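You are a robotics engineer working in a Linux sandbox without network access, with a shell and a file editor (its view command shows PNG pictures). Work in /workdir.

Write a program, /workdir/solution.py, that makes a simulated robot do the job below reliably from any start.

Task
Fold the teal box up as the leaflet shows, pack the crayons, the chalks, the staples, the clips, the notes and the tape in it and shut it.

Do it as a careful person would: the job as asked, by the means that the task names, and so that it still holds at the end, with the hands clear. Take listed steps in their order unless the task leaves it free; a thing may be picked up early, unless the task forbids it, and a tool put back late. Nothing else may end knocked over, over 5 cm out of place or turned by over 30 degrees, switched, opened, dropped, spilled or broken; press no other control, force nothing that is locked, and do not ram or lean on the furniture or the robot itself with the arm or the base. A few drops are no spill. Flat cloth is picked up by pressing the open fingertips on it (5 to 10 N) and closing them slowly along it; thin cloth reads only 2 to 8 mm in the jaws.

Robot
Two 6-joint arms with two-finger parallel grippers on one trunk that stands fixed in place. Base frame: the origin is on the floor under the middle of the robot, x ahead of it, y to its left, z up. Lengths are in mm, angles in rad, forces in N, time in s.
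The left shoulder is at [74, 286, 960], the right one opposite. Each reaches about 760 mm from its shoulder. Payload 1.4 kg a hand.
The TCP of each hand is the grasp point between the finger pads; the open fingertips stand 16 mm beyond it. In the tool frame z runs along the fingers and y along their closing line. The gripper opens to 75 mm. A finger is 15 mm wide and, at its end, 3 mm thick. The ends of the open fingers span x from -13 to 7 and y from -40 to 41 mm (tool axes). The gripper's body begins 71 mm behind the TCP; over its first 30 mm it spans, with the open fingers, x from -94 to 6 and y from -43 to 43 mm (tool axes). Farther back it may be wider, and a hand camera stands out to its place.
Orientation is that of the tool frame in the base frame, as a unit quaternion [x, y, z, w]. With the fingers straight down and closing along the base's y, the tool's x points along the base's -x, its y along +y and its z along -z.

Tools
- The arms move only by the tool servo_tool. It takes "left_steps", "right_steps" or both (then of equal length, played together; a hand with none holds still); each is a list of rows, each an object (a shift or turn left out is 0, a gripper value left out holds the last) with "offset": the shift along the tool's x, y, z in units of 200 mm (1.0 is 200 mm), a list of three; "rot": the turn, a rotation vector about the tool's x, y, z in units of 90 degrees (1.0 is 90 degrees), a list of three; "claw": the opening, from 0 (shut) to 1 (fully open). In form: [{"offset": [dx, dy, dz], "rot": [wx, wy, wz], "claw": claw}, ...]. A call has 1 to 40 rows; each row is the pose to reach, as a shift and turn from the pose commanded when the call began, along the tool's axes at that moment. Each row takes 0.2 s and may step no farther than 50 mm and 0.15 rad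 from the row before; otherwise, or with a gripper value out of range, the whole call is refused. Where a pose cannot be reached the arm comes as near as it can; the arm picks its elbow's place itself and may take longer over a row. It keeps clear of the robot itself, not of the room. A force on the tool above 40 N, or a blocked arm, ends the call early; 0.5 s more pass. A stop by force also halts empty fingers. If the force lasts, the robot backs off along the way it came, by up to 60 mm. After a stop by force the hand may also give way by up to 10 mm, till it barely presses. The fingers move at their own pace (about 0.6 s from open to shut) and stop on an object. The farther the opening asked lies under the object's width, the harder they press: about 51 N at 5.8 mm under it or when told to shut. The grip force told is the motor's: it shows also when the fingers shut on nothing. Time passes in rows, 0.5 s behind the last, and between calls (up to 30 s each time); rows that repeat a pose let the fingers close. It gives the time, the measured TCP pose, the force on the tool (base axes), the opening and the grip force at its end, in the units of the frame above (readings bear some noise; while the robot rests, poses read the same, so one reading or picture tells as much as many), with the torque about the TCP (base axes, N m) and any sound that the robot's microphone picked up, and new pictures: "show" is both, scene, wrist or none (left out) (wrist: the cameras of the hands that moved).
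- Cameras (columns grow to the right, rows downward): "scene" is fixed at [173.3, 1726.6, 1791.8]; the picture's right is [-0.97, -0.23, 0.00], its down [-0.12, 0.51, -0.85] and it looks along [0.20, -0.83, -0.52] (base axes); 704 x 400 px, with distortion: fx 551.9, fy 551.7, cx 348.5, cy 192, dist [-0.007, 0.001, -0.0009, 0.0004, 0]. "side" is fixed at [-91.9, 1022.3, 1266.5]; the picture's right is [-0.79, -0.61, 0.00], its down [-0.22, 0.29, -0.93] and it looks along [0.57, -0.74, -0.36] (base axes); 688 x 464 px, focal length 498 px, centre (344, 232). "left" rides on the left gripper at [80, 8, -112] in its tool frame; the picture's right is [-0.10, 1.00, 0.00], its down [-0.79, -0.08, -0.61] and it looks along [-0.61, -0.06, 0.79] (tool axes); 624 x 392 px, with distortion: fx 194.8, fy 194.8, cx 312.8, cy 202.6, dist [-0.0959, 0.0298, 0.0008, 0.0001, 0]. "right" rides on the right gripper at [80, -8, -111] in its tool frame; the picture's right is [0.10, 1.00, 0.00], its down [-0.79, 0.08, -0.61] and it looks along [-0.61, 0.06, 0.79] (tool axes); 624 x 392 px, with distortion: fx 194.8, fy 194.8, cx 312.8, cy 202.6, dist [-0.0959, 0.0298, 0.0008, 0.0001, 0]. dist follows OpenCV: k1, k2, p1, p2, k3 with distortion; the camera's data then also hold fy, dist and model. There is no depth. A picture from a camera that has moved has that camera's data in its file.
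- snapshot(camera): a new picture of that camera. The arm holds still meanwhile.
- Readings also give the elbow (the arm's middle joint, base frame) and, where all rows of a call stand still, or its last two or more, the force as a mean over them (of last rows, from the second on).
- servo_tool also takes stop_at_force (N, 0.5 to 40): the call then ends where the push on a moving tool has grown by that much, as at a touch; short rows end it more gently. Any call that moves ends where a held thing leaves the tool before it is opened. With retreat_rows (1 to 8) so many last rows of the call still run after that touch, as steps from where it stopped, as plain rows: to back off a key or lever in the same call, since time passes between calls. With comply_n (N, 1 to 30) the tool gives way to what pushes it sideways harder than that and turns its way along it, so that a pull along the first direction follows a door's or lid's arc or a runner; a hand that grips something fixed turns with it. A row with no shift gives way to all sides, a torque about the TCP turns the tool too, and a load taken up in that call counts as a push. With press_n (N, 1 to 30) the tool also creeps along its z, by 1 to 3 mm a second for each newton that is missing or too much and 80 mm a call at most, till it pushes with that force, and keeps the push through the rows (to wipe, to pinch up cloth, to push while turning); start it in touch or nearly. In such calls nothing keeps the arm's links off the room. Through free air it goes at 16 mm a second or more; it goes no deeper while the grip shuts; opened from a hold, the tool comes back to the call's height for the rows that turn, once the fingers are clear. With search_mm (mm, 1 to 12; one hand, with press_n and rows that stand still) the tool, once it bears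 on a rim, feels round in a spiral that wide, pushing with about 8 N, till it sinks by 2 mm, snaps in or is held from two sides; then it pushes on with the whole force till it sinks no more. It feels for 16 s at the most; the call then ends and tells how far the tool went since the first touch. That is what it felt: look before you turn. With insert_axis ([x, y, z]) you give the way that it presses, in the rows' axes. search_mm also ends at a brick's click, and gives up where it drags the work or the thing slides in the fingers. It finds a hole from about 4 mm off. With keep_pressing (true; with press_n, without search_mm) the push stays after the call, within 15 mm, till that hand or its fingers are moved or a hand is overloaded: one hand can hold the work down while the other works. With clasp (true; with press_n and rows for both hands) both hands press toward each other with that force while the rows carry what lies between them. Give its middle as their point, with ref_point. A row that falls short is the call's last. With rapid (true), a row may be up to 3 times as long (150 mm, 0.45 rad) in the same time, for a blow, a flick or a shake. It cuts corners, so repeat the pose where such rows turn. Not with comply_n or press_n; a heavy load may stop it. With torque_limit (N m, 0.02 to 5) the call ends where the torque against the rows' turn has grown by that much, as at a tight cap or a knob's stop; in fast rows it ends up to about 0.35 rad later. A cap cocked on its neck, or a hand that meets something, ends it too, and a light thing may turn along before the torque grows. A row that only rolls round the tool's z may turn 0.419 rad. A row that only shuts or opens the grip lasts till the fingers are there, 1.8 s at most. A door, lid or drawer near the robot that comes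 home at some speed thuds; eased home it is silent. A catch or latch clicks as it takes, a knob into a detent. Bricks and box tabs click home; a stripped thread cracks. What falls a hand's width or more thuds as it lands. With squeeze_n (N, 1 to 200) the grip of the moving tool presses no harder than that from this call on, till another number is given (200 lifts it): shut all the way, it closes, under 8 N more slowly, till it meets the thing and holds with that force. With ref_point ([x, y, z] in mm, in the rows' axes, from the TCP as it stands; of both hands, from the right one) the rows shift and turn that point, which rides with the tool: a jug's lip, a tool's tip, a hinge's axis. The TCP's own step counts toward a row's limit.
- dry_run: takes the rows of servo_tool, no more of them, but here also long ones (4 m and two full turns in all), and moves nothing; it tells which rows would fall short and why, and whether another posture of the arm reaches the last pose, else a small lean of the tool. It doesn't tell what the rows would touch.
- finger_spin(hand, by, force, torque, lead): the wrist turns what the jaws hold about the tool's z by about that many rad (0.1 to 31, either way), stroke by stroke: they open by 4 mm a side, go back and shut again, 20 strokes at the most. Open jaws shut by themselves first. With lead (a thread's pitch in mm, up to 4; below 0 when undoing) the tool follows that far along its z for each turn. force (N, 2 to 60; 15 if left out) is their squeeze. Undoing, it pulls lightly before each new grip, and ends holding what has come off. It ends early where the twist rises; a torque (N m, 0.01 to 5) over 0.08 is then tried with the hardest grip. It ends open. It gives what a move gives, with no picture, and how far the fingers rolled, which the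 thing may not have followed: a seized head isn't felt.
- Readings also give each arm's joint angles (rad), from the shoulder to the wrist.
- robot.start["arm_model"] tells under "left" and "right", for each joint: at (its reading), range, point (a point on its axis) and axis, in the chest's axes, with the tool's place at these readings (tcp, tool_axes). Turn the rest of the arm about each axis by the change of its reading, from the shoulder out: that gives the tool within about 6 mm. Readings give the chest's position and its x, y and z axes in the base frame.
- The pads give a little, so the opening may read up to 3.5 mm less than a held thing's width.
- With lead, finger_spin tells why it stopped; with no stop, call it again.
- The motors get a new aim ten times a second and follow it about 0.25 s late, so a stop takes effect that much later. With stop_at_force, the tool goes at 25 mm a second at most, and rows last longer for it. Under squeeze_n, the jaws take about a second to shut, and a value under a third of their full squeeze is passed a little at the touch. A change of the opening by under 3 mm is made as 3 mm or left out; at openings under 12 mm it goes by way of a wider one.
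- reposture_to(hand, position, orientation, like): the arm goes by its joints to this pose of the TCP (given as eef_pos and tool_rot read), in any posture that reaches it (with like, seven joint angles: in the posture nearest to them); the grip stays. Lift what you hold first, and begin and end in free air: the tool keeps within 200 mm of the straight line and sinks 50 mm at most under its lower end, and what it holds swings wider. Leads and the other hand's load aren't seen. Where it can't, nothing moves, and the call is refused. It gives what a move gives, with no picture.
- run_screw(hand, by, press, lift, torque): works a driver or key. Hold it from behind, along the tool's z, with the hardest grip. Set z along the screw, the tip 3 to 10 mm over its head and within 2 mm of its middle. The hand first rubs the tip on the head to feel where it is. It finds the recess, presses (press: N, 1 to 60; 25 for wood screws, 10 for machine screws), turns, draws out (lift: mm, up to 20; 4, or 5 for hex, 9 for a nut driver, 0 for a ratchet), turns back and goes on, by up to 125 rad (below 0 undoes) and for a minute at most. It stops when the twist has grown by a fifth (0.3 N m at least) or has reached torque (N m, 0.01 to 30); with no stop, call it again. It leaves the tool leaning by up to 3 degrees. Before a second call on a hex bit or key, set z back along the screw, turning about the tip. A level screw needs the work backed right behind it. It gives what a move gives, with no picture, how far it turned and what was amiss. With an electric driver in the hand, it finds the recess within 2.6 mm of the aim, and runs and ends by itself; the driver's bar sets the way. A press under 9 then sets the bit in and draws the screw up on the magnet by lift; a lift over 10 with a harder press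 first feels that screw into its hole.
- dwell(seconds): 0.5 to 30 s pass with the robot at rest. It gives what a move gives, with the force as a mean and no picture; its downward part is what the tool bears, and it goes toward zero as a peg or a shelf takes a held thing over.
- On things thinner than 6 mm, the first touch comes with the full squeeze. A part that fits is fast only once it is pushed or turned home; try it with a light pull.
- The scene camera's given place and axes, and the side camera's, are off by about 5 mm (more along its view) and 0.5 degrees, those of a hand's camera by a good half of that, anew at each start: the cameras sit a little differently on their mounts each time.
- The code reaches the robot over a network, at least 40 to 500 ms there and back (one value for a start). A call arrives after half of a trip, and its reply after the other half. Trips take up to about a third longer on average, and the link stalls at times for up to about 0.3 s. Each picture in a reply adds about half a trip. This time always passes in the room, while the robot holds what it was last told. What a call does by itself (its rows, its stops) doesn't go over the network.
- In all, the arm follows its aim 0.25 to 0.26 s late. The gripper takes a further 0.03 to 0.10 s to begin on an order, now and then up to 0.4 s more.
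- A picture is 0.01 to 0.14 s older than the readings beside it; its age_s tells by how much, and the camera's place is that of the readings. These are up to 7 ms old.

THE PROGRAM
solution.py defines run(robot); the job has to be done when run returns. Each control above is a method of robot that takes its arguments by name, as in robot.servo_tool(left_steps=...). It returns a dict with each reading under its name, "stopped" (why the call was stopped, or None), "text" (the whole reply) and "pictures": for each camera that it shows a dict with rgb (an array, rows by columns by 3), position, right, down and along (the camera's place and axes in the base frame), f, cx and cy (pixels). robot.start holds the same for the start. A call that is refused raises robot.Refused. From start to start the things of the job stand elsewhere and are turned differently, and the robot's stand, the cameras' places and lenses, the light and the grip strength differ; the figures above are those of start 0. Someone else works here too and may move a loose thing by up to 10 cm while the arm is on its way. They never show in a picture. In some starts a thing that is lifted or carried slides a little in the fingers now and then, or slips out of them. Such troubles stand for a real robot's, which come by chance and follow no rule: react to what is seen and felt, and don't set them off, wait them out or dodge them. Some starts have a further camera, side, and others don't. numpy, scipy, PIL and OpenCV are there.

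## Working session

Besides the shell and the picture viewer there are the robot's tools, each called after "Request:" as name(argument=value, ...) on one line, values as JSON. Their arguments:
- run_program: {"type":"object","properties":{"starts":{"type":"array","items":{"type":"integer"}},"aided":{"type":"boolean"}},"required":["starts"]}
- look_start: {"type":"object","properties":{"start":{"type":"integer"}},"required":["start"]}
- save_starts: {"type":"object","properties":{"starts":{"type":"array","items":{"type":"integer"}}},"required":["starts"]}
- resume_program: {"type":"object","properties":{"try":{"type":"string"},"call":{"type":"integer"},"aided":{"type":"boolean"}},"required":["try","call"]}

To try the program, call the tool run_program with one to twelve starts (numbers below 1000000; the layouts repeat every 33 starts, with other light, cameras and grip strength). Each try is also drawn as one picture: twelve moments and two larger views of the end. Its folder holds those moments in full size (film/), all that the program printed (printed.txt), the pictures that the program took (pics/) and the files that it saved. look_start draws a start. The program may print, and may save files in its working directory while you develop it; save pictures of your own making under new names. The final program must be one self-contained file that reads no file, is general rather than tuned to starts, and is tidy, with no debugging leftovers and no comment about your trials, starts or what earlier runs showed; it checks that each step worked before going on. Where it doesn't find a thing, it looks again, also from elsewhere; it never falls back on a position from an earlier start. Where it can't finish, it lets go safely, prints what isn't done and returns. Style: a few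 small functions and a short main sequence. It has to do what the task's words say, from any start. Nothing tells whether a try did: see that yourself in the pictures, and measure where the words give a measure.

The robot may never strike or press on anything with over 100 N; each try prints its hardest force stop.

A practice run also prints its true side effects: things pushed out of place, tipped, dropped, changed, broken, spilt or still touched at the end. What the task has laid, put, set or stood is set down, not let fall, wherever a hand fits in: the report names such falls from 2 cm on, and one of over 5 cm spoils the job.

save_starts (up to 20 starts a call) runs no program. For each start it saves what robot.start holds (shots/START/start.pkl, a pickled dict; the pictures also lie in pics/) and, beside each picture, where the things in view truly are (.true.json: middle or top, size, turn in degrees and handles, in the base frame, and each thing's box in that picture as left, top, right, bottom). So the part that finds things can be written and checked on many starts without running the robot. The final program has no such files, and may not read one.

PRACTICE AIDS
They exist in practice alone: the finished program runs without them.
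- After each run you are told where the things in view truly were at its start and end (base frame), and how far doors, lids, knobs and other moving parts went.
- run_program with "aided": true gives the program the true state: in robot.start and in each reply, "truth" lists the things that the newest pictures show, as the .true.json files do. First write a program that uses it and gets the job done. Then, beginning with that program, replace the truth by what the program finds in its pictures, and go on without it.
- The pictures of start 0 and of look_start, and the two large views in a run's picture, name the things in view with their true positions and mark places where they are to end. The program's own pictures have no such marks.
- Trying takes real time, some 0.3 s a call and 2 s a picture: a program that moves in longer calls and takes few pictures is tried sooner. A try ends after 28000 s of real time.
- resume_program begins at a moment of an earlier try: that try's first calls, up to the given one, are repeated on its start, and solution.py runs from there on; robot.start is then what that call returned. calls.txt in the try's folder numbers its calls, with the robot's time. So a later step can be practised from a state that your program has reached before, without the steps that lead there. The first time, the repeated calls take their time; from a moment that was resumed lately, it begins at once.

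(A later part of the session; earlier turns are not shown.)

```bash
cd /workdir; cat src/e_map.py src/f_plan.py src/g_fold.py
```

```text
# ---------------------------------------------------------------- the table

MAP_CORNER, MAP_CELL, MAP_SHAPE = np.array([0, -600]), 4, (250, 350)
MAP_POINTS = np.dstack([*np.indices(MAP_SHAPE) * MAP_CELL + MAP_CORNER[:, None, None], np.full(MAP_SHAPE, TABLE)])


def survey(job):
    """Pictures of the whole table, from high above it."""
    views = []
    for arm, looks in ((job.left, ((40, 25), (0, 0), (-15, 30))), (job.right, ((30, 0), (10, 30), (-20, 20)))):
        for yaw, pitch in looks:
            job.travel(arm, pointing(arm.shoulder + apply(turn(Z, yaw), [260 + 3 * pitch, 0, 40]), yaw, pitch), JAWS)
            views.append(job.picture(arm))
        park(job, arm)
    return views


def bare(view):
    """Where a picture shows something like the bare table: grey, bright and smooth."""
    shade = cv2.GaussianBlur(np.log(view.value + 0.1), (0, 0), 1.2)
    return (view.colour < 0.1) & (view.value > 0.6) & (np.hypot(*np.gradient(shade)) < 0.017)


def poll(views, masks):
    """For each spot of the table, the views' votes for and against its lying in their masks; near ones weigh most."""
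    votes = np.zeros(MAP_SHAPE)
    for view, mask in zip(views, masks):
        points = apply(inv(view.pose), MAP_POINTS)
        weight = (unit(points)[..., 2] > 0.45) / norm(points, axis=-1) ** 2
        votes += weight * sample(np.where(mask, 1.0, -1.0) * view.clear, view.project(points), 0)
    return votes


def distances(mask):
    """How far each spot of the table is from those in a mask."""
    return cv2.distanceTransform(np.uint8(~mask), cv2.DIST_L2, 5) * MAP_CELL


def map_table(job, views):
    """Find the table's front edge, and how far each spot is from all that stands round the box and from the leaflet."""
    votes = poll(views, map(bare, views))
    off_card = distances(owners(apply(inv(job.frame), MAP_POINTS).reshape(-1, 3)).reshape(MAP_SHAPE) < 255)
    share = ((votes > 0) & (off_card > 14)).sum(1) / np.maximum(((votes != 0) & (off_card > 14)).sum(1), 20)
    job.edge = MAP_POINTS[np.argmax(np.convolve(share > 0.5, np.ones(10), 'valid') == 10), 0, 0] - MAP_CELL
    free = (votes > 0) | (off_card <= 14) | (MAP_POINTS[..., 0] < job.edge + 28)
    free = distances(distances(~free) > 28) <= 28
    free = distances(distances(free) > 10) > 10
    parts = cv2.connectedComponents(np.uint8(free), connectivity=4)[1]
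    drawings = distances((poll(views, [view.teal for view in views]) > 0) & (off_card > 35) & (MAP_POINTS[..., 0] > job.edge))
    job.clearing, job.airspace = distances(parts != parts[0, 0]), distances((parts != parts[0, 0]) & (drawings < 160))


def on_map(image, points):
    return map_coordinates(image, np.moveaxis(points[..., :2] - MAP_CORNER, -1, 0) / MAP_CELL, order=1, mode='nearest')


def intrusion(job, poses):
    """By how much the hand comes too near to the leaflet, which leans back, in each of these poses."""
    balls = spots_at(poses, HAND_BALLS[[0, 2, 3, 4]])
    return np.maximum([105, 65, 50, 55] - on_map(job.airspace, balls - 0.45 * X * (balls[..., 2:] - TABLE)), 0).max(-1)
# ---------------------------------------------------------------- choosing how to work, and where

# Ways to do a step: for each, its data, the hand's poses in the box frame and a penalty.  The footing must lie on
# the table.  Where the step takes two hands, the other one presses the box down at one of the held points.
Ways = collections.namedtuple('Ways', 'options poses penalties footing held', defaults=(None,))

HOLD = 14
LEANS = np.array([turn(X, tilt) @ turn(Y, -pitch) @ turn(Z, roll)
                  for tilt in (0, -20, 20) for roll in (0, -45, 45) for pitch in (10, 25, 40)])


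def clearance(poses, gap, points):
    """How far the hand stays from these points, and its body from the table, in each pose in the box frame."""
    parts = hand_parts(gap)
    room = spots_at(poses, np.vstack([parts[0][4:], parts[1][4:], *parts[2:]]))[..., 2].min(-1)
    local = (points - poses[..., None, :3, 3]) @ poses[..., :3, :3]
    for part in parts:
        faces = np.unique(ConvexHull(part).equations.round(3), axis=0)
        room = np.minimum(room, (local @ faces[:, :3].T + faces[:, 3]).max(-1).min(-1))
    return room


def strain(room):
    return 40 * np.maximum(0.3 - room, 0) + 1e3 * np.maximum(0.08 - room, 0)


def arms_apart(first, second):
    """The room between two arms, for each set of balls of the first with each of the second."""
    count = first.shape[-2]
    a, b = (np.float32(balls).reshape(*balls.shape[:-3], -1, 3) for balls in (first, second))
    squares = (a * a).sum(-1)[..., None] + (b * b).sum(-1)[..., None, :] - 2 * a @ np.swapaxes(b, -1, -2)
    between = np.sqrt(abs(squares)).reshape(*first.shape[:-1], -1, count) - np.float32(RADII[:count])
    return (between.min(-1) - RADII[:count, None]).min(-2)


def holds(arm, frames, points, leans):
    """Poses in which an arm could press on these points of the box, for each of the frames."""
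    spots = spots_at(frames, points)
    out = unit((spots - arm.shoulder) * [1, 1, 0])
    poses = np.tile(np.eye(4), (*spots.shape[:2], 1, 1))
    poses[..., :3, :] = np.stack([-out, np.cross(Z, out), 0 * out - Z, spots], -1)
    return (poses[:, :, None] @ leans).reshape(len(frames), -1, 4, 4)


def costs(job, ways, frames):
    """The cost of each way for each arm, with the box in each of these frames."""
    poses = frames[:, None, None] @ ways.poses
    overhang = np.maximum(job.edge - spots_at(frames, ways.footing)[..., 0].min(1), 0)
    table = np.stack([strain(arm.room(poses).min(2)) for arm in job.arms], 1) + ways.penalties
    reach = np.stack([norm(poses[..., :2, 3] - arm.shoulder[:2], axis=-1).max(2) for arm in job.arms], 1)
    table += np.maximum(reach - 450, 0) / 6 + 5 * overhang[:, None, None] + 3 * intrusion(job, poses).max(2)[:, None]
    for index, holder in enumerate(job.arms[::-1] if ways.held is not None else []):
        hopeful = table[:, index].min(1) <= max(table[:, index].min(), 150)
        spots = frames[hopeful, None] @ ways.held if ways.held.ndim == 3 else holds(holder, frames[hopeful], ways.held, LEANS[:3])
        mine, theirs = holder.balls(spots)[..., :7, :], job.arms[index].balls(poses[hopeful])[..., :7, :]
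        between = np.minimum(arms_apart(mine, theirs[:, :, 0]), arms_apart(mine, theirs[:, :, -1]))
        own = strain(holder.room(spots)) + 30 * (1 + spots[..., 2, 2]) + 3 * intrusion(job, spots)
        table[hopeful, index] += (own[..., None] + np.maximum(45 - between, 0)).min(1)
        table[~hopeful, index] += 300
    return table


def choose(job, ways):
    """The best arm and way where the box lies; the other arm is parked."""
    table = costs(job, ways, job.frame[None])[0]
    arm, way = np.unravel_index(table.argmin(), table.shape)
    park(job, job.arms[1 - arm])
    trace(job, job.arms[arm], f'choose {table.min():.0f}')
    return job.arms[arm], ways.options[way]


def best_hold(job, worker, aims, wanted, obstacles):
    """Of these poses for the other hand, the one that keeps best away from the obstacles and from the worker."""
    arm = job.other(worker)
    wanted = wanted[np.argsort(-arm.room(wanted))[:max((arm.room(wanted) > 0).sum(), 10)]]
    both = np.array([arm.strained(Aim(spot, 0, -HOLD * Z)) for spot in wanted])
    theirs = worker.balls(np.array([worker.strained(aim) for aim in aims]))
    hands = np.min([arms_apart(arm.balls(poses), theirs[:, kind]).min(1)
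                    for poses, kind in ((both[:, 0], 0), (both[:, 1], 1), (shift(0, 0, 70) @ both[:, 0], 0))], 0)
    walls = clearance(inv(job.frame) @ both[:, 0], 0, obstacles)
    room = arm.room(both).min(1)
    walls = np.minimum(walls, 12) - intrusion(job, both[:, 0])
    best = (np.minimum(hands, 45) + 4 * walls - strain(room) - 20 * both[:, 0, 2, 2]).argmax()
    spot = inv(job.frame) @ both[best, 0]
    trace(job, arm, f'choose hold {spot[:3, 3]} {spot[:3, 2].round(2)} hands {hands[best]:.0f} walls {walls[best]:.0f} room {room[best]:.2f}')
    return spot


def press(job, arm, spot, gap=None, force=HOLD):
    """Come down gently on a spot of the box and bear on it."""
    job.move(arm, job.aims([shift(0, 0, 13) @ spot], gap), squeeze_n=200)
    job.move(arm, job.aims([shift(0, 0, -3) @ spot] * 2) + job.aims([spot], down=force), step=1.7)


def hold_floor(job, worker, aims, points):
    """Press the floor down at one of the points with the other hand."""
    arm = job.other(worker)
    spot = best_hold(job, worker, [Aim(worker.goal), *aims], holds(arm, job.frame[None], points, LEANS)[0], job.raised())
    job.travel(arm, job.frame @ shift(0, 0, 70) @ spot, 0)
    press(job, arm, spot)


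def lift_off(job, arm):
    job.move(arm, [Aim(), Aim(shift(0, 0, 8) @ arm.goal), Aim(shift(0, 0, 100) @ arm.goal)])
    park(job, arm)


def pinch(point, direction, flip):
    """The jaws across the flat card, their tips at this point of it and pointing this way along it."""
    along = np.r_[cos_sin(direction), 0]
    return pose(np.array([np.cross(flip * Z, along), flip * Z, along]).T, [*point, CARD / 2])


def side_grips(job, rows, depth):
    """Grips from above on the sides that stand up, and their penalties."""
    sides = {name: sign for name, sign in (('left side', -1), ('right side', 1)) if job.angles[name] > 50}
    grips = np.array([job.panel(name) @ pinch((sign * (152 - depth), y), 90 + sign * 90 + pitch, flip)
                      for name, sign in sides.items() for y in rows for pitch in range(-30, 31, 10) for flip in (1, -1)])
    return grips, 3 * np.maximum(8 - clearance(grips, 24, job.raised(sides)), 0)


def grasp(job, arm, grip, gap, force):
    """Close the jaws on a standing panel."""
    hover(job, arm, grip @ shift(0, 0, -45), gap, 25)
    job.move(arm, job.aims([grip @ shift(0, 0, -45), grip]), step=12)
    job.move(arm, job.aims([grip] * 4, 0), squeeze_n=force)
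    if arm.opening < 0.8:
        raise Stopped


def release(job, arm, gap):
    back = arm.goal @ shift(0, 0, -45)
    job.move(arm, [Aim()] * 2 + [Aim(None, gap)] * 3 + [Aim(back), Aim(shift(0, 0, 45) @ back)], squeeze_n=200)


def crowding(job, frames):
    """By how much the box comes too near to other things, or to the robot, in each of these frames."""
    rim = spots_at(frames, job.rim()[::6])
    return np.maximum(12 - np.minimum(on_map(job.clearing, rim), rim[..., 0] - 100).min(-1), 0)


def plan_carry(job, place):
    """An arm, a grip and a clear route by which the box slides to a place, if there are any."""
    start, parts = place_of(job.frame), np.linspace(0, 1, 13)
    change = np.r_[place[:2] - start[:2], wrap(place[2] - start[2])]
    grips, penalties = side_grips(job, (-30, 0, 30), 28)
    for bow in ((0, 0), (-50, 0), (0, 50), (-50, 50), (-100, 0), (0, -50)):
        route = np.array([on_table(*start + change * part + np.r_[bow, 0] * np.sin(np.pi * part)) for part in parts])
        rooms = np.array([arm.room(route[:, None] @ grips).min(0) for arm in job.arms])
        rooms -= intrusion(job, route[:, None] @ grips).max(0) / 50
        arm, grip = np.unravel_index((strain(rooms) + penalties + 30 * grips[:, 2, 2]).argmin(), rooms.shape)
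        if rooms[arm, grip] > 0.02 and crowding(job, route).max() <= crowding(job, job.frame) + 1:
            return job.arms[arm], grips[grip], route


def carry(job, arm, grip, route):
    """Take the box by a side and slide it along a route."""
    park(job, job.other(arm))
    grasp(job, arm, grip, 30, 30)
    job.move(arm, [Aim(shift(0, 0, 4) @ frame @ grip) for frame in route] + [Aim(route[-1] @ grip)], step=15)
    job.frame = route[-1]
    release(job, arm, 30)
    look(job, arm)


def arrange(job, steps, limit=14, urgent=1):
    """Unless the urgent first of these steps go well where the box lies, slide it to where all of them go best."""
    here = max(costs(job, ways, job.frame[None]).min() for ways in steps[:urgent])
    if here <= limit or max(map(job.angles.get, SIDES)) <= 50:
        return
    places = np.array(list(itertools.product(job.edge + np.arange(50, 320, 25), range(-60, 500, 35), range(-180, 180, 15))))
    frames = np.array([on_table(*place) for place in places])
    clear = (crowding(job, frames) == 0) & (spots_at(frames, [job.rim().mean(0)])[:, 0, 0] > job.edge + 70)
    places, frames = places[clear], frames[clear]
    each = np.array([np.concatenate([costs(job, ways, frames[index:index + 200]).min((1, 2))
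                                     for index in range(0, len(frames), 200)]) for ways in steps])
    change = places - place_of(job.frame)
    worst = each[:urgent].max(0)
    total = worst + np.minimum(each, 2 * limit).sum(0) + norm(change[:, :2], axis=1) / 40 + abs(wrap(change[:, 2])) / 15
    for index in np.argsort(total)[:150]:
        plan = worst[index] < here - 10 and plan_carry(job, places[index])
        if plan:
            trace(job, plan[0], f'arrange {here:.0f} -> {places[index]} {each[:, index].round()}')
            return carry(job, *plan)


def work_on(job, name, span, wanted, step, tries):
    """Repeat a step till a panel rests at the wanted angle or beyond, looking after each time; tells whether it does."""
    for _ in range(tries):
        if job.angles[name] >= wanted:
            break
        ears = [ear for ear in NAMES if PANELS[ear][0] == name and job.angles[name] > 50]
        try:
            step()
        except Stopped:
            recover(job)
        arm = min(job.arms, key=lambda arm: norm(job.local(arm)[:3, 3]))
        look(job, arm, {name: span, **dict.fromkeys(ears, (-60, 8))})
        mark(job)
    return job.angles[name] >= wanted


def require(done, trouble):
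    if not done:
        raise Failed(trouble)
# ---------------------------------------------------------------- creasing a flap with one hand

LEAN, NIP = 50, 9


class Crease:
    """A way for the jaws to stand across a hinge: one finger on the flat card, the other beyond the flap's edge."""

    def __init__(self, name, along, flip, pitch):
        _, self.outward, distance, outline = PANELS[name]
        self.length = max(np.dot(outline, self.outward[:2])) - distance
        self.force = 2.1 * np.ptp(np.dot(outline, np.cross(Z, self.outward)[:2])) / self.length
        self.hinge = self.outward * distance + abs(np.cross(Z, self.outward)) * along
        self.name, self.flip, self.pitch = name, flip, pitch

    def pose(self, inside, lean, gap, height=0):
        """The inner fingertip this far inside the hinge, the hand leaning inward over it."""
        cos, sin = cos_sin(lean)
        span, across = self.outward * cos + Z * sin, self.flip * np.cross(self.outward, Z)
        along = self.outward * sin - Z * cos
        axes = np.array([across, np.cross(along, across), along]).T @ turn(Y, -self.pitch)[:3, :3]
        corner = axes[:, 0] * (5 if self.pitch > 0 else -7 if self.pitch < 0 else 0)
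        return pose(axes, self.hinge - self.outward * inside + Z * (CARD + height) + span * gap / 2 - corner)

    def stance(self, inside, angle, depth):
        """The lean and the gap at which the outer finger holds the flap at this angle, its edge that far up the pad."""
        cos, sin = cos_sin(angle)
        edge = np.array([inside + self.length * cos, self.length * sin - CARD / 2])
        face = edge - 9 * np.array([cos, sin]) + CARD / 2 * np.array([sin, -cos])
        lean = heading(edge) - np.degrees(np.arcsin(min(depth / norm(edge), 1)))
        lean = np.clip(min(max(lean, angle - 90), heading(face)), -3, LEAN)
        crossing = (inside * sin + CARD) / np.sin(np.radians(angle - lean)) if angle > 90 + lean else 0
        return lean, max(edge @ cos_sin(lean), crossing)


def crease_ways(job, name):
    middle = 200 if 'wing' in name else 0
    options = [Crease(name, middle + along, flip, pitch)
               for along in (-16, 16) for flip in (1, -1) for pitch in range(-15, 36, 5)]
    poses = np.array([[way.pose(20, lean, 50) for lean in (-3, LEAN)] for way in options])
    free = clearance(poses, 50, job.raised([name, *(other for other in NAMES if PANELS[other][0] == name)])).min(1)
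    footing = [way.hinge + way.outward * reach for way in (options[0], options[-1]) for reach in (15, -60)]
    return Ways(options, poses, [abs(way.pitch) for way in options] + 10 * np.maximum(10 - free, 0), footing)


def stand(job, arm, way, inside, lean, gap, force):
    """Set the inner finger down on the card and press."""
    hover(job, arm, way.pose(inside, lean, gap), gap, 45)
    press(job, arm, way.pose(inside, lean, gap), gap, force)


def let_go(job, arm, way, inside, held, free):
    """Let the flap spring back, going from one lean and gap to another about the inner finger, and lift the hand off."""
    stances = np.linspace(held, free, 6)[1:]
    job.move(arm, [Aim(job.frame @ way.pose(inside, lean, gap), gap, -6 * Z) for lean, gap in stances])
    job.move(arm, job.aims([way.pose(inside, *free, height) for height in (0, 6, 70)]))


def pry(job, arm, way, down=26):
    """Break a flat flap's crease: nip its cut edge against the finger on the card and rock the hand inward."""
    gap = way.length + NIP + 5.5
    stand(job, arm, way, NIP, -4, gap, down)
    job.move(arm, job.aims([way.pose(NIP, -4, gap - 5)] * 6, 0, down), squeeze_n=22)
    job.move(arm, job.aims([way.pose(NIP, lean, gap - 6) for lean in np.linspace(4, 32, 5)], 0, down))
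    job.move(arm, job.aims([way.pose(NIP, LEAN, gap - 7)], 0, down), squeeze_n=2 * way.force)
    trace(job, arm, 'pry')
    let_go(job, arm, way, NIP, (LEAN, gap - 7), (10, JAWS))


def flatten(job, arm, way, inside, seconds, force=29):
    """With the outer fingertip on the flap that leans far over, press it down onto the card and let it up again."""
    def aim(angle, force):
        cos, sin = cos_sin(angle)
        tip = (way.length - 7) * np.array([cos, sin]) + CARD / 2 * np.array([sin, -cos - 1]) + [inside, 0]
        return Aim(job.frame @ way.pose(inside, heading(tip), norm(tip)), norm(tip), -force * Z)

    job.move(arm, [aim(angle, force) for angle in (138, 144, 150, 156, 162, 168, 174, 174, 174)], step=8, squeeze_n=200)
    job.wait(seconds)
    trace(job, arm, 'flat')
    job.move(arm, [aim(angle, force) for angle, force in ((165, 20), (150, 14), (135, 12))], step=8)


def fold_over(job, arm, way, most, seconds=0, down=24):
    """Stand one finger on the card and carry the raised flap over with the other, like a pair of compasses."""
    start = job.angles[way.name]
    depth = 12 if start > 50 else min(way.length * cos_sin(start)[1], 30)
    inside = max(spot for spot in range(10, int(way.length) + 7) if way.stance(spot, start, depth)[1] < JAWS - 7)
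    lean, gap = way.stance(inside, start, depth)
    most = min(most, LEAN + np.degrees(np.arccos(max((4 - inside * cos_sin(LEAN)[0]) / way.length, -1))))
    stand(job, arm, way, inside, lean, JAWS, down)
    stances = [(lean, gap)] * 4 + [way.stance(inside, angle, depth) for angle in np.r_[start:most:6, [most] * 3]]
    job.move(arm, [Aim(job.frame @ way.pose(inside, lean, gap), max(gap - 4, 0), -down * Z)
                   for lean, gap in stances], squeeze_n=2.5 * way.force)
    trace(job, arm, f'fold {inside} {most:.0f} {stances[-1][0]:.0f} {stances[-1][1]:.0f}')
    if seconds:
        flatten(job, arm, way, inside, seconds)
    let_go(job, arm, way, inside, stances[-1], (max(lean, 3), JAWS))


def crease(job, name, wanted, later=(), tries=9):
    """Bend a flap of the flat card so far over that it comes to rest at the wanted angle."""
    def step():
        arrange(job, [crease_ways(job, flap) for flap in (name, *later)])
        arm, way = choose(job, crease_ways(job, name))
        trace(job, arm, f'choose way {way.flip} {way.pitch}')
        if job.angles[name] < 8:
            pry(job, arm, way)
        elif job.angles[name] <= 50:
            fold_over(job, arm, way, 117)
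        else:
            fold_over(job, arm, way, 132 if wanted > 75 else 126, 0 if wanted < 75 else 3 if 'side' in name else 14)

    return work_on(job, name, (0, 108), wanted, step, tries)
```

```bash
cd /workdir; cat src/h_tray.py src/i_pack.py
```

```text
# ---------------------------------------------------------------- ears and walls

FINGERTIPS = np.array([(x, y, z) for xs, half, z in (((-7, 5), 3, 0), ((-28, 5), 8.7, -30)) for x in xs for y in (-half, half)])


def floor_points(rows):
    return np.array([(x, y, CARD) for x in (-55, 0, 55) for y in rows])


def behind_ear(job, name, hand, angle):
    """The pose in which the shut fingertips, turned like this hand, touch the back of an ear at this angle."""
    side, outward = PANELS[name][:2]
    ear = job.panel(name, {name: angle, side: 90})
    corners = FINGERTIPS @ hand[:3, :3].T
    middle = corners[:4].mean(0)
    depth = ((corners - middle) @ ear[:3, 2]).max()
    height = np.interp(angle, (0, 60), (9, 21))
    return shift(*apply(ear, (106.5 + height) * PANELS[side][1] + 113 * outward - depth * Z) - middle) @ hand


def ear_ways(job, name):
    """Hands for sweeping an ear.  They must touch it low down at first, or the side leans over and the ear jams."""
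    ahead = job.panel(name, {name: 20, PANELS[name][0]: 90})[:3, 2]
    hands = np.array([pointing((0, 0, 0), heading(ahead) + yaw, pitch, roll)
                      for yaw, pitch in ((0, 8), (0, 18), (-50, 26), (50, 26)) for roll in range(0, 360, 30)])
    reaches = spots_at(hands, FINGERTIPS) @ ahead
    hands = hands[reaches[:, :4].max(1) > reaches[:, 4:].max(1) + 1]
    poses = np.array([[behind_ear(job, name, hand, angle) for angle in (-70, 40, 145)] for hand in hands])
    free = clearance(poses, 0, job.raised([name])).min(1)
    rows = -PANELS[name][1][1] * np.array([-10, 35])
    return Ways(hands, poses, 40 * (1 + hands[:, 2, 2]) + 2 * np.maximum(5 - free, 0), floor_points([-40, 40]), floor_points(rows))


def fold_ear(job, name, later=()):
    """Sweep an ear in with the shut fingertips, while the other hand holds the floor."""
    def sweep(hand, end):
        start = job.angles[name]
        return [Aim(job.frame @ behind_ear(job, name, hand, angle), 0,
                    job.frame[:3, :3] @ job.panel(name, {name: angle})[:3, 2] * np.clip((angle - start) / 10, 0, 1.8))
                for angle in np.linspace(start - 24, end, 18)]

    def step():
        ways, end = ear_ways(job, name), next(ends)
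        arrange(job, [ways, *later])
        arm, hand = choose(job, ways)
        hover(job, arm, inv(job.frame) @ sweep(hand, end)[0].pose, 0, 70)
        aims = sweep(hand, end)
        hold_floor(job, arm, aims, ways.held)
        job.move(arm, aims + aims[-1:] * 2, step=15)
        trace(job, arm, f'ear {hand[:3, 2].round(1)} {hand[:3, 0].round(1)}')
        back = [Aim(job.frame @ behind_ear(job, name, hand, angle)) for angle in range(130, 49, -20)]
        job.move(arm, back + [Aim(shift(0, 0, 70) @ back[-1].pose)])
        lift_off(job, job.other(arm))

    ends = iter((143, 150, 157, 160, 160))
    require(work_on(job, name, (-60, 104), 66, step, 5), f'the {name} would not fold')


def tipped(wall, angle):
    """The tray's pose when tipped over a wall's hinge."""
    outward = PANELS[wall][1]
    return turn(np.cross(Z, outward), angle, 74 * outward)


def tip_ways(job, wall, most):
    outward = PANELS[wall][1]
    grips, penalties = side_grips(job, outward[1] * np.array([10, 25, 40]), 36)
    poses = np.array([tipped(wall, angle) for angle in np.linspace(0, most, 4)]) @ grips[:, None]
    beyond = job.raised()[(job.raised() @ outward > 120) | (job.raised()[:, 2] < 0)]
    penalties += 2 * np.maximum(18 - clearance(poses[:, -1], 0, beyond), 0) + 3 - grips[:, :3, 3] @ outward / 12
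    return Ways(grips, poses, penalties, [(x, outward[1] * y, 0) for x in (-70, 70) for y in (0, 145)])


def raise_wall(job, wall, most, later=()):
    """Take the tray by a side and tip it over a wall's hinge, so that the table bends the wall up."""
    def step():
        arrange(job, [tip_ways(job, wall, most), *later])
        arm, grip = choose(job, tip_ways(job, wall, most))
        grasp(job, arm, grip, 26, 200)
        route = [tipped(wall, angle) @ grip for angle in np.linspace(0, most, 13)]
        job.move(arm, job.aims(route + route[-1:] * 3, 0, 9))
        trace(job, arm, 'tip')
        job.move(arm, job.aims(route[::-2], 0, 2) + job.aims([grip]))
        release(job, arm, 34)

    require(work_on(job, wall, (0, 60), 22, step, 4), f'the {wall} would not rise')


# The front flap's way over the ears: the angles of its three creases, the hand's lean and gap, the push in and up.
ROLLING = [(90, 20, 9, 8, 55, 8, -6), (91, 45, 9, 8, 55, 6, -9), (91, 65, 9, 5, 55, 3, -10), (91, 88, 10, 0, 55, 0, -12),
           (91, 90, 25, 0, 44, -1, -16), (91, 85, 50, 0, 30, 0, -14), (91, 80, 80, 0, 14, 0, -10), (90, 90, 90, 0, 9, 0, -5)]
FLAP = ['front wall', 'wall top', 'inner wall']


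def behind_flap(job, hand, wall, top, fold, lean, gap):
    """The pose with the inner fingertip behind the front flap's end, at these angles of its creases."""
    flip, pitch = hand
    edge = apply(job.panel('inner wall', dict(zip(FLAP, (wall, top, fold)))), [-20 * flip, -169, 0])
    cos, sin = cos_sin(max(wall + top + fold, 100 - lean))
    tip = np.maximum(edge + 11 * np.array([0, cos, -sin]) - Y * 3 * (wall + top + fold < 190), [-np.inf, -np.inf, 0])
    return pointing(tip, 90, lean, 90 * flip) @ turn(Y, -pitch) @ shift(0, -flip * gap / 2, 0)


def astride(hand, rock=0):
    """The pose with the jaws deep down on both sides of the double wall."""
    flip, pitch = hand
    return pointing([-10 * flip, -68, 16], 90, 0, 90 * flip) @ turn(Y, -pitch) @ turn(Y, -rock, -15 * Z)


def roll_ways(job):
    hands = list(itertools.product((1, -1), (0, 10, 20)))
    poses = np.array([[behind_flap(job, hand, 30, 0, 0, 10, 55), behind_flap(job, hand, *ROLLING[0][:5]), astride(hand, -12),
                       astride(hand, 12), behind_flap(job, hand, *ROLLING[4][:5])] for hand in hands])
    return Ways(hands, poses, [10 - pitch / 2 for _, pitch in hands], floor_points([-74, 55]), floor_points([30, 55]))


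def top_ways():
    spots = np.array([turn(Y, tilt, np.array([0, -66, 50])) @ pointing([0, -66, 50], 90, 4, roll)
                      for tilt in range(-30, 31, 10) for roll in (0, 180)])
    return Ways(spots, spots[:, None], 60 * (1 + spots[:, 2, 2]), floor_points([-74, 0]))


def rock_in(job, arm, hand):
    """Squeeze the double wall and rock it downward, so that its tabs find their slots."""
    job.move(arm, job.aims([astride(hand)] * 6, 0), squeeze_n=24)
    rocks = [astride(hand, rock) for rock in (0, 12, -12, 12, -12, 12, -12, 0) for _ in range(3)]
    job.move(arm, job.aims(rocks, 0, 21), step=10)
    trace(job, arm, 'rocked')
    job.move(arm, job.aims([astride(hand)] * 2) + job.aims([astride(hand)] * 4 + [shift(0, 0, 90) @ astride(hand)], 50),
             squeeze_n=200)


def roll_flap(job):
    """Roll the front flap over the ears with one finger and squeeze it shut against the other; tells whether it is."""
    def path():
        wall, top, fold = (job.angles[name] for name in FLAP)
        rows = [(wall, top, fold, 10, 55, -2, 0), (max(70, wall), top + 5, fold + 4, 10, 55, 4, -1)]
        rows += [row for row in ROLLING if sum(row[:3]) > sum(rows[1][:3])]
        return [Aim(job.frame @ behind_flap(job, hand, *row[:5]), row[4], job.frame[:3, :3] @ [0, *row[5:]]) for row in rows]

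    arrange(job, [roll_ways(job), top_ways()])
    arm, hand = choose(job, roll_ways(job))
    hover(job, arm, inv(job.frame) @ path()[0].pose, 55, 40)
    aims = path()
    hold_floor(job, arm, aims, floor_points([30, 55]))
    for part in (aims[:-7], aims[-7:-5], aims[-5:-4], aims[-4:-2], aims[-2:] + [aims[-1]._replace(gap=0)] * 4):
        job.move(arm, part + part[-1:], step=5, squeeze_n=200)
        trace(job, arm, 'roll')
    shut = 7 < arm.opening < 12
    job.move(arm, [Aim(None, 20 if shut else 55)] * 3 + job.aims([astride(hand) if shut else shift(0, 0, 90) @ astride(hand)]), step=8)
    lift_off(job, job.other(arm))
    if shut:
        job.angles.update(dict.fromkeys([*FLAP, *SIDES, 'left front ear', 'right front ear'], 90))
        rock_in(job, arm, hand)
    return shut


def lock_wall(job):
    """Make the double front wall and press it down till its tabs click home."""
    for attempt in range(6):
        if job.angles['inner wall'] != 90:
            if attempt:
                overview(job, job.left, {name: (0, 100) for name in FLAP})
            if not roll_flap(job):
                continue
        elif not job.clicks:
            arm, hand = choose(job, roll_ways(job))
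            hover(job, arm, astride(hand), 40)
            job.move(arm, job.aims([astride(hand)]), step=8)
            rock_in(job, arm, hand)
        mark(job)
        arrange(job, [top_ways()])
        arm, spot = choose(job, top_ways())
        hover(job, arm, spot, 0, 80)
        press(job, arm, spot, 0, 22)
        trace(job, arm, 'top')
        job.move(arm, job.aims([spot, shift(0, 0, 80) @ spot]))
        if job.clicks:
            return
    raise Failed('the front wall would not lock')
# ---------------------------------------------------------------- packing

def grips_on(name):
    """Grips across a thing's width, in its frame, with the lowest corner of the fingertips on what it stands on."""
    yaws = range(0, 360, {'tape': 45, 'notes': 90}.get(name, 180))
    hands = np.array([pointing((0, 0, 0), yaw, pitch) for yaw in yaws for pitch in range(-20, 51, 10)])
    tips = hands[:, :3, 2] * [8, 8, 0] - Z * spots_at(hands, FINGERTIPS[:4])[..., 2].min(1)[:, None]
    return np.array([shift(*tip) @ hand for tip, hand in zip(tips, hands)]), np.repeat(yaws, len(hands) // len(yaws))


def pack_ways(job, name):
    """The ways to take a thing from where it lies to its slot: the grip on it and its frame in the box."""
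    (grips, yaws), frame, width = grips_on(name), job.things[name], THINGS[name].size[1]
    others = [apply(inv(frame) @ job.things[other], corners_of(other)) for other in job.things if other != name]
    room = clearance(grips, width + 24, np.vstack([*others, -Z * 1e3]))
    fetching = [strain(np.minimum(arm.room(frame @ grips), arm.room(frame @ shift(0, 0, 60) @ grips)))
                + 3 * intrusion(job, frame @ grips) + 10 * np.maximum(8 - room, 0) + 15 * (1 + grips[:, 2, 2]) for arm in job.arms]
    options = [(grip, shift(*THINGS[name].slot) @ turn(Z, way - yaw)) for way in (90, -90) for grip, yaw in zip(grips, yaws)]
    poses = np.array([[shift(0, 0, height) @ slot @ grip for height in (2, 70)] for grip, slot in options])
    free = clearance(poses, width + 6, job.raised()).min(1)
    return Ways(options, poses, np.tile(fetching, 2) + 10 * np.maximum(4 - free, 0), floor_points([-60, 60]))


def level_of(job, frame):
    return BOARD if on_map(job.clearing, frame[None, :3, 3])[0] == 0 else TABLE


def seek(job, name):
    """Look for a thing all over the table."""
    for _ in range(2):
        frame = locate(survey(job), name, BOARD)
        if frame is not None:
            job.things[name] = frame
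            return
    raise Failed(f'the {name} could not be found')


def sight(job, arm, name, grip):
    """Hover over a thing, looking till it stays put; tells whether it is about where it was thought to be."""
    for _ in range(3):
        known = job.things[name]
        job.travel(arm, known @ shift(0, 0, 60) @ grip, JAWS)
        seen = locate([job.picture(arm)], name, level_of(job, known))
        if seen is None:
            seek(job, name)
            return False
        period = {'tape': 1, 'notes': 90}.get(name, 180)
        twist = (place_of(seen)[2] - place_of(known)[2] + period / 2) % period - period / 2
        job.things[name] = pose(known[:3, :3], seen[:3, 3]) @ turn(Z, twist)
        distance, angle = apart(known, job.things[name])
        if distance > 45 or angle > 20 or distance < 10:
            return distance < 10 and angle <= 20
    return False


def take(job, arm, name, grip):
    """Feel for what the thing stands on with the open fingertips, grip it and lift it; tells whether it is held."""
    width, spot = THINGS[name].size[1], job.things[name] @ grip
    job.move(arm, [Aim(shift(0, 0, 35) @ spot, min(width + 24, JAWS)), Aim(shift(0, 0, 10) @ spot)], step=12, squeeze_n=200)
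    job.move(arm, [Aim(shift(0, 0, -7) @ spot, None, -2 * Z)], step=1.5)
    spot = shift(0, 0, (arm.tip() - spot)[2, 3] + 4.5) @ spot
    trace(job, arm, f'touch {(arm.tip() - job.things[name] @ grip)[:3, 3]}')
    job.move(arm, [Aim(spot)] * 2 + [Aim(spot, 0)] * 6, squeeze_n=20)
    if abs(arm.opening + 1 - width) < 5:
        job.move(arm, [Aim(shift(0, 0, 30) @ spot)], step=8)
    return abs(arm.opening + 1 - width) < 5


def put(job, arm, name, grip, slot):
    """Set the held thing down in its slot; tells whether it was held all the way."""
    width = THINGS[name].size[1]
    hover(job, arm, slot @ grip, None, 70)
    if arm.opening < width - 8:
        return False
    job.move(arm, job.aims([shift(0, 0, 10) @ slot @ grip]), step=10)
    job.move(arm, job.aims([shift(0, 0, -3) @ slot @ grip], down=1.5), step=1.5)
    trace(job, arm, f'set {(job.local(arm) - slot @ grip)[:3, 3]}')
    here = shift(0, 0, (arm.tip() - arm.goal)[2, 3] + 1) @ arm.goal
    job.move(arm, [Aim(here, width + 7)] * 4 + [Aim(shift(0, 0, 70) @ here)], step=10, squeeze_n=200)
    return True


def is_packed(job, arm, name):
    """Whether the thing is seen lying in the box."""
    slot = THINGS[name].slot
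    for height, roll in ((90, 0), (130, 50), (130, -50)):
        job.travel(arm, job.frame @ job.from_shoulder(arm, np.add(slot, Z * height), 10, roll), JAWS)
        view = job.picture(arm)
        spots = [apply(inv(job.frame), view.on_plane(patch, TABLE + slot[2] + 18)) for patch in patches(view, name)]
        if any((abs(spot.mean(0))[:2] < [90, 55]).all() and np.ptp(spot, axis=0).max() > 25 for spot in spots):
            return True
    return False


def pack(job, name):
    """Fetch a thing and set it down in the box."""
    for _ in range(6):
        try:
            steps = [pack_ways(job, thing) for thing in job.things] + [lid_ways(job)]
            arrange(job, steps, 40, len(steps) if len(job.things) == len(THINGS) else 1)
            arm, (grip, slot) = choose(job, pack_ways(job, name))
            if not sight(job, arm, name, grip):
                continue
            if take(job, arm, name, grip):
                put(job, arm, name, shift(0, 0, 2.5) @ grip, slot)
            else:
                job.move(arm, [Aim(None, JAWS)] * 4, squeeze_n=200)
                continue
        except Stopped:
            recover(job)
        if is_packed(job, arm, name):
            del job.things[name]
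            return mark(job)
    raise Failed(f'the {name} could not be packed')
```

```bash
cd /workdir; cat src/j_lid.py src/k_main.py src/z_dev.py; cat dbg.py; cat solution.py; cat lg.py ed.py mk.py
```

```text
# ---------------------------------------------------------------- the lid

AJAR = 68
LOWERING = [(60, 4, 35, 2, -0.3), (75, 6, 70, 3, 0.5), (88, 8, 70, 3.6, 1.5), (90, 15, 70, 4.5, 2.5), (90, 26, 70, 3.4, 2.8),
            (90, 40, 70, 2.4, 3), (90, 55, 70, 1.6, 3.4), (90, AJAR, 70, 1.2, 3.6)]
TUCKING = [([(-71, 75, 3, 1), (-66, 72, 6, 1), (-60, 72, 8, 0), (-58, 73, 12, 0)], AJAR, 10, 12),
           ([(-58, 62, 12, 0)], 75, 10, 18), ([(-59, 55, 12, 0)], 80, 10, 22), ([(-62, 55, 3, 0), (-75, 56, 0, 0)], 82, 4, 22)]


def on_lid(job, hand, wall, lid, gap):
    """The pose in which the leading finger of a hand turned like this touches the lid's outer face at these angles."""
    frame = job.panel('lid', {'back wall': wall, 'lid': lid})
    along, normal = frame[:3, 1], frame[:3, 2]
    slope = max(np.arctan2(-hand[:3, 2] @ normal, -hand[:3, 2] @ along) + 0.2, 0)
    tip = apply(frame, [0, 253 - 52 * np.cos(slope), -52 * np.sin(slope)])
    return shift(*tip + hand[:3, 1] * np.sign(hand[1, 1]) * (gap / 2 + 3)) @ hand


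def at_upper_tip(point, hand, behind=17):
    """The pose with the upper fingertip at a point, and the gap that leaves the lower one so far behind it."""
    up = hand[:3, 1] * np.sign(hand[2, 1])
    gap = behind / up[1]
    return shift(*point - up * gap / 2) @ hand, gap


def lid_ways(job):
    hands = [turn(Y, tilt) @ pointing((0, 0, 0), -90, 90 - AJAR, roll) for tilt in (-15, 0, 15) for roll in (-90, 90)]
    poses = np.array([[on_lid(job, hand, 25, 0, 0), on_lid(job, hand, 75, 6, 70), on_lid(job, hand, 90, AJAR, 70)] for hand in hands])
    pushers = [at_upper_tip(np.array([0, -62, 50]), pointing((0, 0, 0), 90 + yaw, 68, roll))[0]
               for yaw in (-20, -10, 0, 10, 20) for roll in (-90, 90)]
    return Ways(hands, poses, 60 * abs(poses[:, 0, 0, 2]) ** 2, floor_points([-60, 50]), np.array(pushers))


def lid_aims(job, hand, rows):
    """Aims on the lid from rows of the wall's and the lid's angle, the gap, and the push forward and down."""
    return [Aim(job.frame @ on_lid(job, turn(X, max(lid - AJAR, 0)) @ hand, wall, lid, gap), gap,
                job.frame[:3, :3] @ [0, -forward, -down]) for wall, lid, gap, forward, down in rows]


def front_aims(job, jaws, rows):
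    """Aims at the box's front from rows of the upper fingertip's y and z, and the push back and down."""
    spots = [at_upper_tip(np.array([0, y, z]), jaws) for y, z, _, _ in rows]
    return [Aim(job.frame @ spot, gap, job.frame[:3, :3] @ [0, back, -down])
            for (spot, gap), (_, _, back, down) in zip(spots, rows)]


def lower_lid(job, arm, hand):
    """Bring the back wall up and the lid over till it is ajar, while the other hand holds the front; gives its turn."""
    wall, lid = job.angles['back wall'], job.angles['lid']
    rising = [(wall - 6, lid, 0, 0, 0), (wall + 10, lid + 1, 0, 0.5, -0.5)]
    rising += [(row[0], max(row[1], min(lid + row[0] - wall, AJAR)), *row[2:]) for row in LOWERING if row[0] > wall + 10]
    pusher = job.other(arm)
    obstacles = job.raised(FLAP, {'back wall': 90, 'lid': 55})
    jaws = pose(best_hold(job, arm, lid_aims(job, hand, rising), job.frame @ lid_ways(job).held, obstacles)[:3, :3])
    spot, gap = at_upper_tip(np.array([0, -71, 48]), turn(X, -10) @ jaws, 8)
    park(job, arm)
    hover(job, pusher, spot, gap)
    press(job, pusher, spot)
    job.move(pusher, [Aim(None, None, job.frame[:3, :3] @ [0, 6, -15])], step=3)
    job.travel(arm, lid_aims(job, hand, rising)[0].pose @ shift(0, 0, -60), 0)
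    job.move(arm, lid_aims(job, hand, rising), step=12)
    job.move(arm, lid_aims(job, hand, [(90, AJAR, 70, 3, 10)]), step=6)
    trace(job, arm, f'iron {(arm.tip() - arm.goal)[:3, 3] @ job.frame[:3, :3]}')
    job.move(pusher, job.aims([spot, shift(0, -8, 5) @ spot, shift(0, -40, 8) @ spot])
             + front_aims(job, jaws, [(-112, 105, 0, 0)]), step=15)
    return jaws


def tuck_in(job, arm, hand, jaws):
    """Bend the tuck in with the other hand's upper fingertip, lower the lid behind the front wall and press it home."""
    pusher = job.other(arm)
    job.move(pusher, front_aims(job, jaws, [(-86, 92, 0, 0), (-77, 79, 0, 0)]), step=10)
    for rows, lid, forward, down in TUCKING:
        job.play({pusher: pusher.line(front_aims(job, jaws, rows), 3),
                  arm: arm.line(lid_aims(job, hand, [(90, lid, 70, forward, down)]), 3)})
        trace(job, pusher, f'tuck {(pusher.tip() - pusher.goal)[:3, 3] @ job.frame[:3, :3]}')
    job.move(pusher, front_aims(job, jaws, [(-110, 65, 0, 0), (-120, 130, 0, 0)]), step=15)
    job.move(arm, lid_aims(job, hand, [(90, 88, 70, 3, 24)] + [(90, 94, 70, 3, 24)] * 4), step=3)
    trace(job, arm, 'home')
    job.move(arm, lid_aims(job, hand, [(90, 90, 70, 0, 0)]))
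    job.move(arm, [Aim(shift(0, 0, 8) @ arm.goal), Aim(shift(0, 0, 160) @ arm.goal)], step=15)


def shut_lid(job):
    """Shut the lid, and see that it stays down."""
    for _ in range(4):
        arrange(job, [lid_ways(job)])
        arm, hand = choose(job, lid_ways(job))
        try:
            tuck_in(job, arm, hand, lower_lid(job, arm, hand))
        except Stopped:
            recover(job)
        park(job, job.other(arm))
        job.wait(15)
        mark(job)
        if is_shut(job, arm):
            return
    raise Failed('the lid would not stay shut')


def is_shut(job, arm):
    """Whether the box is seen shut; if not, its angles are measured anew."""
    before = dict(job.angles)
    job.angles.update({'back wall': 90, 'lid': 90, 'tuck': 90})
    for height, roll in ((200, 0), (200, 50)):
        job.travel(arm, job.frame @ job.from_shoulder(arm, Z * height, 20, roll), JAWS)
        if measure(job, arm, job.picture(arm), {'lid': (30, 92)}) and job.angles['lid'] > 80:
            return True
    job.angles.update({'back wall': 45, 'lid': 40, 'tuck': before['tuck']})
    overview(job, arm, {'back wall': (20, 92), 'lid': (0, 80)})
    return False
# ---------------------------------------------------------------- the job

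def get_bearings(job):
    """Find the blank, learn the arms' errors on it, map the table and find the things to pack."""
    find_blank(job)
    if not any(calibrate(job) for _ in range(3)):
        raise Failed('the box could not be measured')
    views = survey(job)
    map_table(job, views)
    job.things = {name: locate(views, name, BOARD) for name in THINGS}
    for name in THINGS:
        if job.things[name] is None:
            seek(job, name)


def fold_sides(job):
    """Raise the side that is easier to reach, as a handle for moving the box, and crease both till they stand."""
    for attempt in range(4):
        sides = sorted(SIDES, key=lambda name: costs(job, crease_ways(job, name), job.frame[None]).min())
        if any(job.angles[name] > 50 for name in SIDES) or crease(job, sides[attempt % 2], 51, tries=4):
            break
    for name in sorted(SIDES, key=job.angles.get, reverse=True):
        crease(job, name, 85, tries=8)
        require(job.angles[name] > 80, f'the {name} would not stand')


def fold_front(job):
    for name in ('left front ear', 'right front ear'):
        fold_ear(job, name)
    raise_wall(job, 'front wall', 70, [roll_ways(job)])


def fold_back(job):
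    for name in ('left back ear', 'right back ear'):
        fold_ear(job, name)
    for name, wanted, later in (('left wing', 91, ['right wing', 'tuck']), ('right wing', 91, ['tuck']), ('tuck', 62, [])):
        crease(job, name, wanted, later)
        require(job.angles[name] > wanted - 7, f'the {name} would not fold')
    raise_wall(job, 'back wall', 80)


def pack_all(job):
    for name in sorted(job.things, key=lambda name: THINGS[name].slot[2]):
        pack(job, name)


def persist(job, step):
    """Do a step, taking it up again where a move was cut short."""
    for _ in range(4):
        try:
            return step(job)
        except (Stopped, job.robot.Refused):
            recover(job)
    raise Failed('the arms were stopped again and again')


def run(robot):
    job = Job(robot)
    steps = {'finding the box and the things': get_bearings, 'folding the sides': fold_sides,
             'raising the front': fold_front, 'locking the front wall': lock_wall,
             'folding the back and the flaps of the lid': fold_back, 'packing': pack_all, 'shutting the lid': shut_lid}
    try:
        for title in list(steps):
            persist(job, steps[title])
            del steps[title]
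        print('The box is folded, packed and shut.')
    except Failed as trouble:
        print(f'Given up, as {trouble}. Not done: {"; ".join(steps)}.')
        recover(job)
    for arm in job.arms:
        with contextlib.suppress(Stopped):
            park(job, arm)
def trace(*args):
    pass


def mark(*args):
    pass
from sol import *
import sol
np.set_printoptions(precision=1,suppress=True,linewidth=200)
def overlay(v,frame,angles,sc=1.5,text=''):
    im=np.ascontiguousarray(cv2.resize(np.clip(v.rgb*1.5*(.7+.3*v.clear[...,None]),0,255).astype(np.uint8),None,fx=sc,fy=sc,interpolation=cv2.INTER_CUBIC)[:,:,::-1])
    for u in visible_rim(v,inv(v.pose)@frame@panel_frames(angles))[2]: cv2.circle(im,tuple(np.int32(((u+.5)*sc-.5)*8)),8,(0,0,255),-1,cv2.LINE_AA,3)
    cv2.putText(im,text,(5,20),0,.7,(0,255,255),2); return im
import pickle,time,sys
class Proxy:
    """counts calls, keeps truth"""
    def __init__(s,rb,n=0,T=None): s.rb=rb; s.start=rb.start; s.Refused=rb.Refused; s.n=n; s.T=T or {}; s.fresh={}; s.note(rb.start)
    def note(s,r):
        s.r=r
        if r.get('truth'): s.fresh={t['name'].replace('teal box ',''):t for t in r['truth']}; s.T.update(s.fresh)
    def __getattr__(s,f):
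        def call(**k):
            r=getattr(s.rb,f)(**k); s.n+=1; s.note(r)
            ex=[l for l in r['text'].split('\n') if l and not l.startswith(('left_','right_','chest','time_s','left joints','right joints','stops so far'))]
            if f=='servo_tool' and (ex or r['stopped']): print('  !',s.n,[e[:150] for e in ex])
            return r
        return call
    def ang(s):
        b=s.fresh.get('teal box'); sh=lambda k:''.join(w[0] for w in k.split()) if ' ' in k else k
        return ' '.join(f"{sh(k)}:{t['now']:.0f}" for k,t in s.fresh.items() if abs(t.get('now',0))>=1)+(f" box {b['centre'][0]:.0f},{b['centre'][1]:.0f},{b['centre'][2]:.0f} {b['yaw']:.0f} t{b['tilt']:.0f}" if b else '')
Job.__getstate__=lambda s:{k:v for k,v in s.__dict__.items() if k!='robot'}
SH=lambda k:''.join(w[0] for w in k.split()) if ' ' in k else k
_fit=sol.fit_box; LAST={}
def fit_box_(*a,**k):
    r=_fit(*a,**k); LAST[id(r[0])]=r; return r
sol.fit_box=fit_box_
_measure=sol.measure
def measure_(job,arm,view,*a,**k):
    before=job.frame; LAST.clear(); ok=_measure(job,arm,view,*a,**k); rb=job.robot; r=LAST.get(id(job.frame)) or list(LAST.values())[-1]
    p=arm.tip()[:3,3]; d=apply(job.frame@inv(before),p)-p
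    if VERB[0] or not ok: print(f"{rb.n} see{arm.name[0]} {'ok' if ok else 'BAD'} {r[3]:.2f}/{np.divide(*Coverage(view,r[0]).mismatch(r[1])):.2f} d{d}",*[f'{SH(k)}:{v:.0f}' for k,v in r[1].items() if abs(v)>2],'|',rb.ang())
    cv2.imwrite(f'k_{rb.n:03d}_{arm.name}.jpg',overlay(view,r[0],r[1],1,f'{rb.n} see')); pickle.dump((view.pose,np.packbits(view.clear),before,r,dict(rb.T),arm.tip()),open(f'm_{rb.n:03d}.pkl','wb'))
    return ok
sol.measure=measure=measure_; VERB=[1]
def keep(rb,cam,tag):
    r=rb.snapshot(camera=cam); im=np.ascontiguousarray(np.clip(r['pictures'][cam]['rgb'][:,:,::-1]*1.5,0,255).astype(np.uint8)); cv2.putText(im,f'{rb.n} {tag}',(5,20),0,.7,(0,255,255),2); cv2.imwrite(f'k_{rb.n:03d}_{cam}.jpg',im)
def trace(job,arm,tag,cam=None):
    if job is None: return print('  ',tag)
    rb=job.robot
    if tag.startswith(('choose','arrange')): return print('  ',arm.name,tag)
    if TRACE[0]: keep(rb,cam or arm.name,tag)
    print(rb.n,tag,arm.name[0],job.local(arm)[:3,3],'F',arm.force@job.frame[:3,:3],'o',arm.opening,rb.ang() if TRACE[0] else '')
sol.trace=trace; TRACE=[1]
def mark(job,tag=''):
    rb=job.robot; pickle.dump((job,rb.n,rb.T),open(f'st_{rb.n}.pkl','wb')); print(f'== {rb.n} {tag}')
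sol.mark=mark
def begin(robot,src=None):
    if not src: return Job(Proxy(robot))
    job,n,T=pickle.load(open(f'/workdir/runs/{src[0]}/st_{src[1]}.pkl','rb')); job.robot=Proxy(robot,n,T)
    if getattr(job,'airspace',None) is None: stub_map(job,283,(545,-195,40),(700,330))
    job.__dict__.setdefault('things',{}); job.__dict__.setdefault('packed',[])
    if type(robot).__name__=='Mock': robot.sync(job)
    return job

def lag(job,arm,tag=''):
    arm.note(job.robot.dwell(seconds=0.5)); a,b=arm.tip(),arm.tip(arm.joints); print(job.robot.n,'lag',tag,arm.name,(a-b)[:3,3],np.degrees(rotvec(a[:3,:3]@b[:3,:3].T)))

def stub_map(job,edge,board,leaf):
    g=np.dstack([*np.mgrid[:250,:350]*4+MAP_CORNER[:,None,None],np.zeros((250,350))])
    q=apply(inv(on_table(*board)),g); bad=(abs(q[...,0])<105)&(abs(q[...,1])<130)|(g[...,0]>leaf[0])&(g[...,1]>leaf[1])
    job.edge=edge; job.clearing=cv2.distanceTransform(np.uint8(~bad),cv2.DIST_L2,5)*4
    job.airspace=cv2.distanceTransform(np.uint8(~((g[...,0]>leaf[0])&(g[...,1]>leaf[1]))),cv2.DIST_L2,5)*4

def full(robot,src=None,steps=None):
    """whole job with a log file; prints a short summary"""
    import builtins,traceback,io
    out=sys.stdout; sys.stdout=log=open('log.txt','w',buffering=1); notes=[]; t0=time.time()
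    def wrapstep(name):
        f=getattr(sol,name)
        def g(job,*a,**k):
            n=job.robot.n; print(f'#### {n} {name}',*[x for x in a if isinstance(x,str)]); r=f(job,*a,**k)
            if name in TOP: notes.append(f'{name[:9]}:{job.robot.n}'); mark(job,name)
            return r
        setattr(sol,name,g)
    TOP=('get_bearings','fold_sides','fold_front','lock_wall','fold_back','pack_all','shut_lid')
    for name in TOP+('crease','fold_ear','raise_wall','pack','recover','seek','roll_flap','lower_lid'): wrapstep(name)
    try:
        if src or steps:
            job=begin(robot,src); job.__dict__.setdefault('clicks',0)
            for st in steps: sol.persist(job,getattr(sol,st) if isinstance(st,str) else st)
        else: sol.run(Proxy(robot))
    except Exception: traceback.print_exc(file=log)
    sys.stdout=out; log.close(); L=open('log.txt').read().split('\n')
    print(*notes,f'{time.time()-t0:.0f}s stops',sum('stopped in' in l for l in L),'BAD',sum(' BAD ' in l for l in L)); print(L[-2][:200])
import sys; sys.path.insert(0,'/workdir')
from dbg import *
def run(robot): full(robot)
"""lg.py RUN from to : compact view of a log"""
import sys,re,glob
f=glob.glob(f'/workdir/runs/{sys.argv[1]}*/log.txt')[0]; a=int(sys.argv[2]) if len(sys.argv)>2 else 0; b=int(sys.argv[3]) if len(sys.argv)>3 else 9999; n=0; full=len(sys.argv)>4
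for l in open(f):
    l=l.rstrip(); m=re.match(r'(?:== |#### |  ! )?(\d+) ',l)
    if m: n=int(m[1])
    if not a<=n<=b or l.startswith('== '): continue
    if ' see' in l and ' ok ' in l and not full:
        d=[float(x) for x in re.search(r'd\[(.*?)\]',l)[1].split()]
        est,tr=l.split(']')[1].split('|'); E=dict(x.split(':') for x in est.split()); T=dict(x.split(':') for x in tr.replace('llw','lw').replace('rlw','rw').replace('lf:','tuck:').split() if ':' in x)
        off=[f'{k}:{E.get(k,0)}/{v}' for k,v in T.items() if abs(float(E.get(k,0))-float(v))>5]
        l=f"{l.split(' d[')[0]} d{round(sum(x*x for x in d)**.5)} {' '.join(off)}"
    l=re.sub(r'\b\w+:(89|90|91)\b ?','',l) if not full else l
    l=l.replace('the force on the tool passed its limit at','F').replace('(the readings are from after the stop); the commanded pose is now the mea','')
    print(re.sub(r' +',' ',l)[:170])
def sub(f,a,b,n=1):
    f='/workdir/src/'+f; s=open(f).read(); assert s.count(a)>=1,(f,a); assert n==0 or s.count(a)==1,('many',a); open(f,'w').write(s.replace(a,b))
def swap(f,start,end,new):
    f='/workdir/src/'+f; s=open(f).read(); a=s.index(start); b=s.index(end,a+1) if end else len(s); open(f,'w').write(s[:a]+new+s[b:])
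import glob
open('/workdir/sol.py','w').write('\n\n'.join(open(f).read() for f in sorted(glob.glob('/workdir/src/[a-z]_*.py'))))
```

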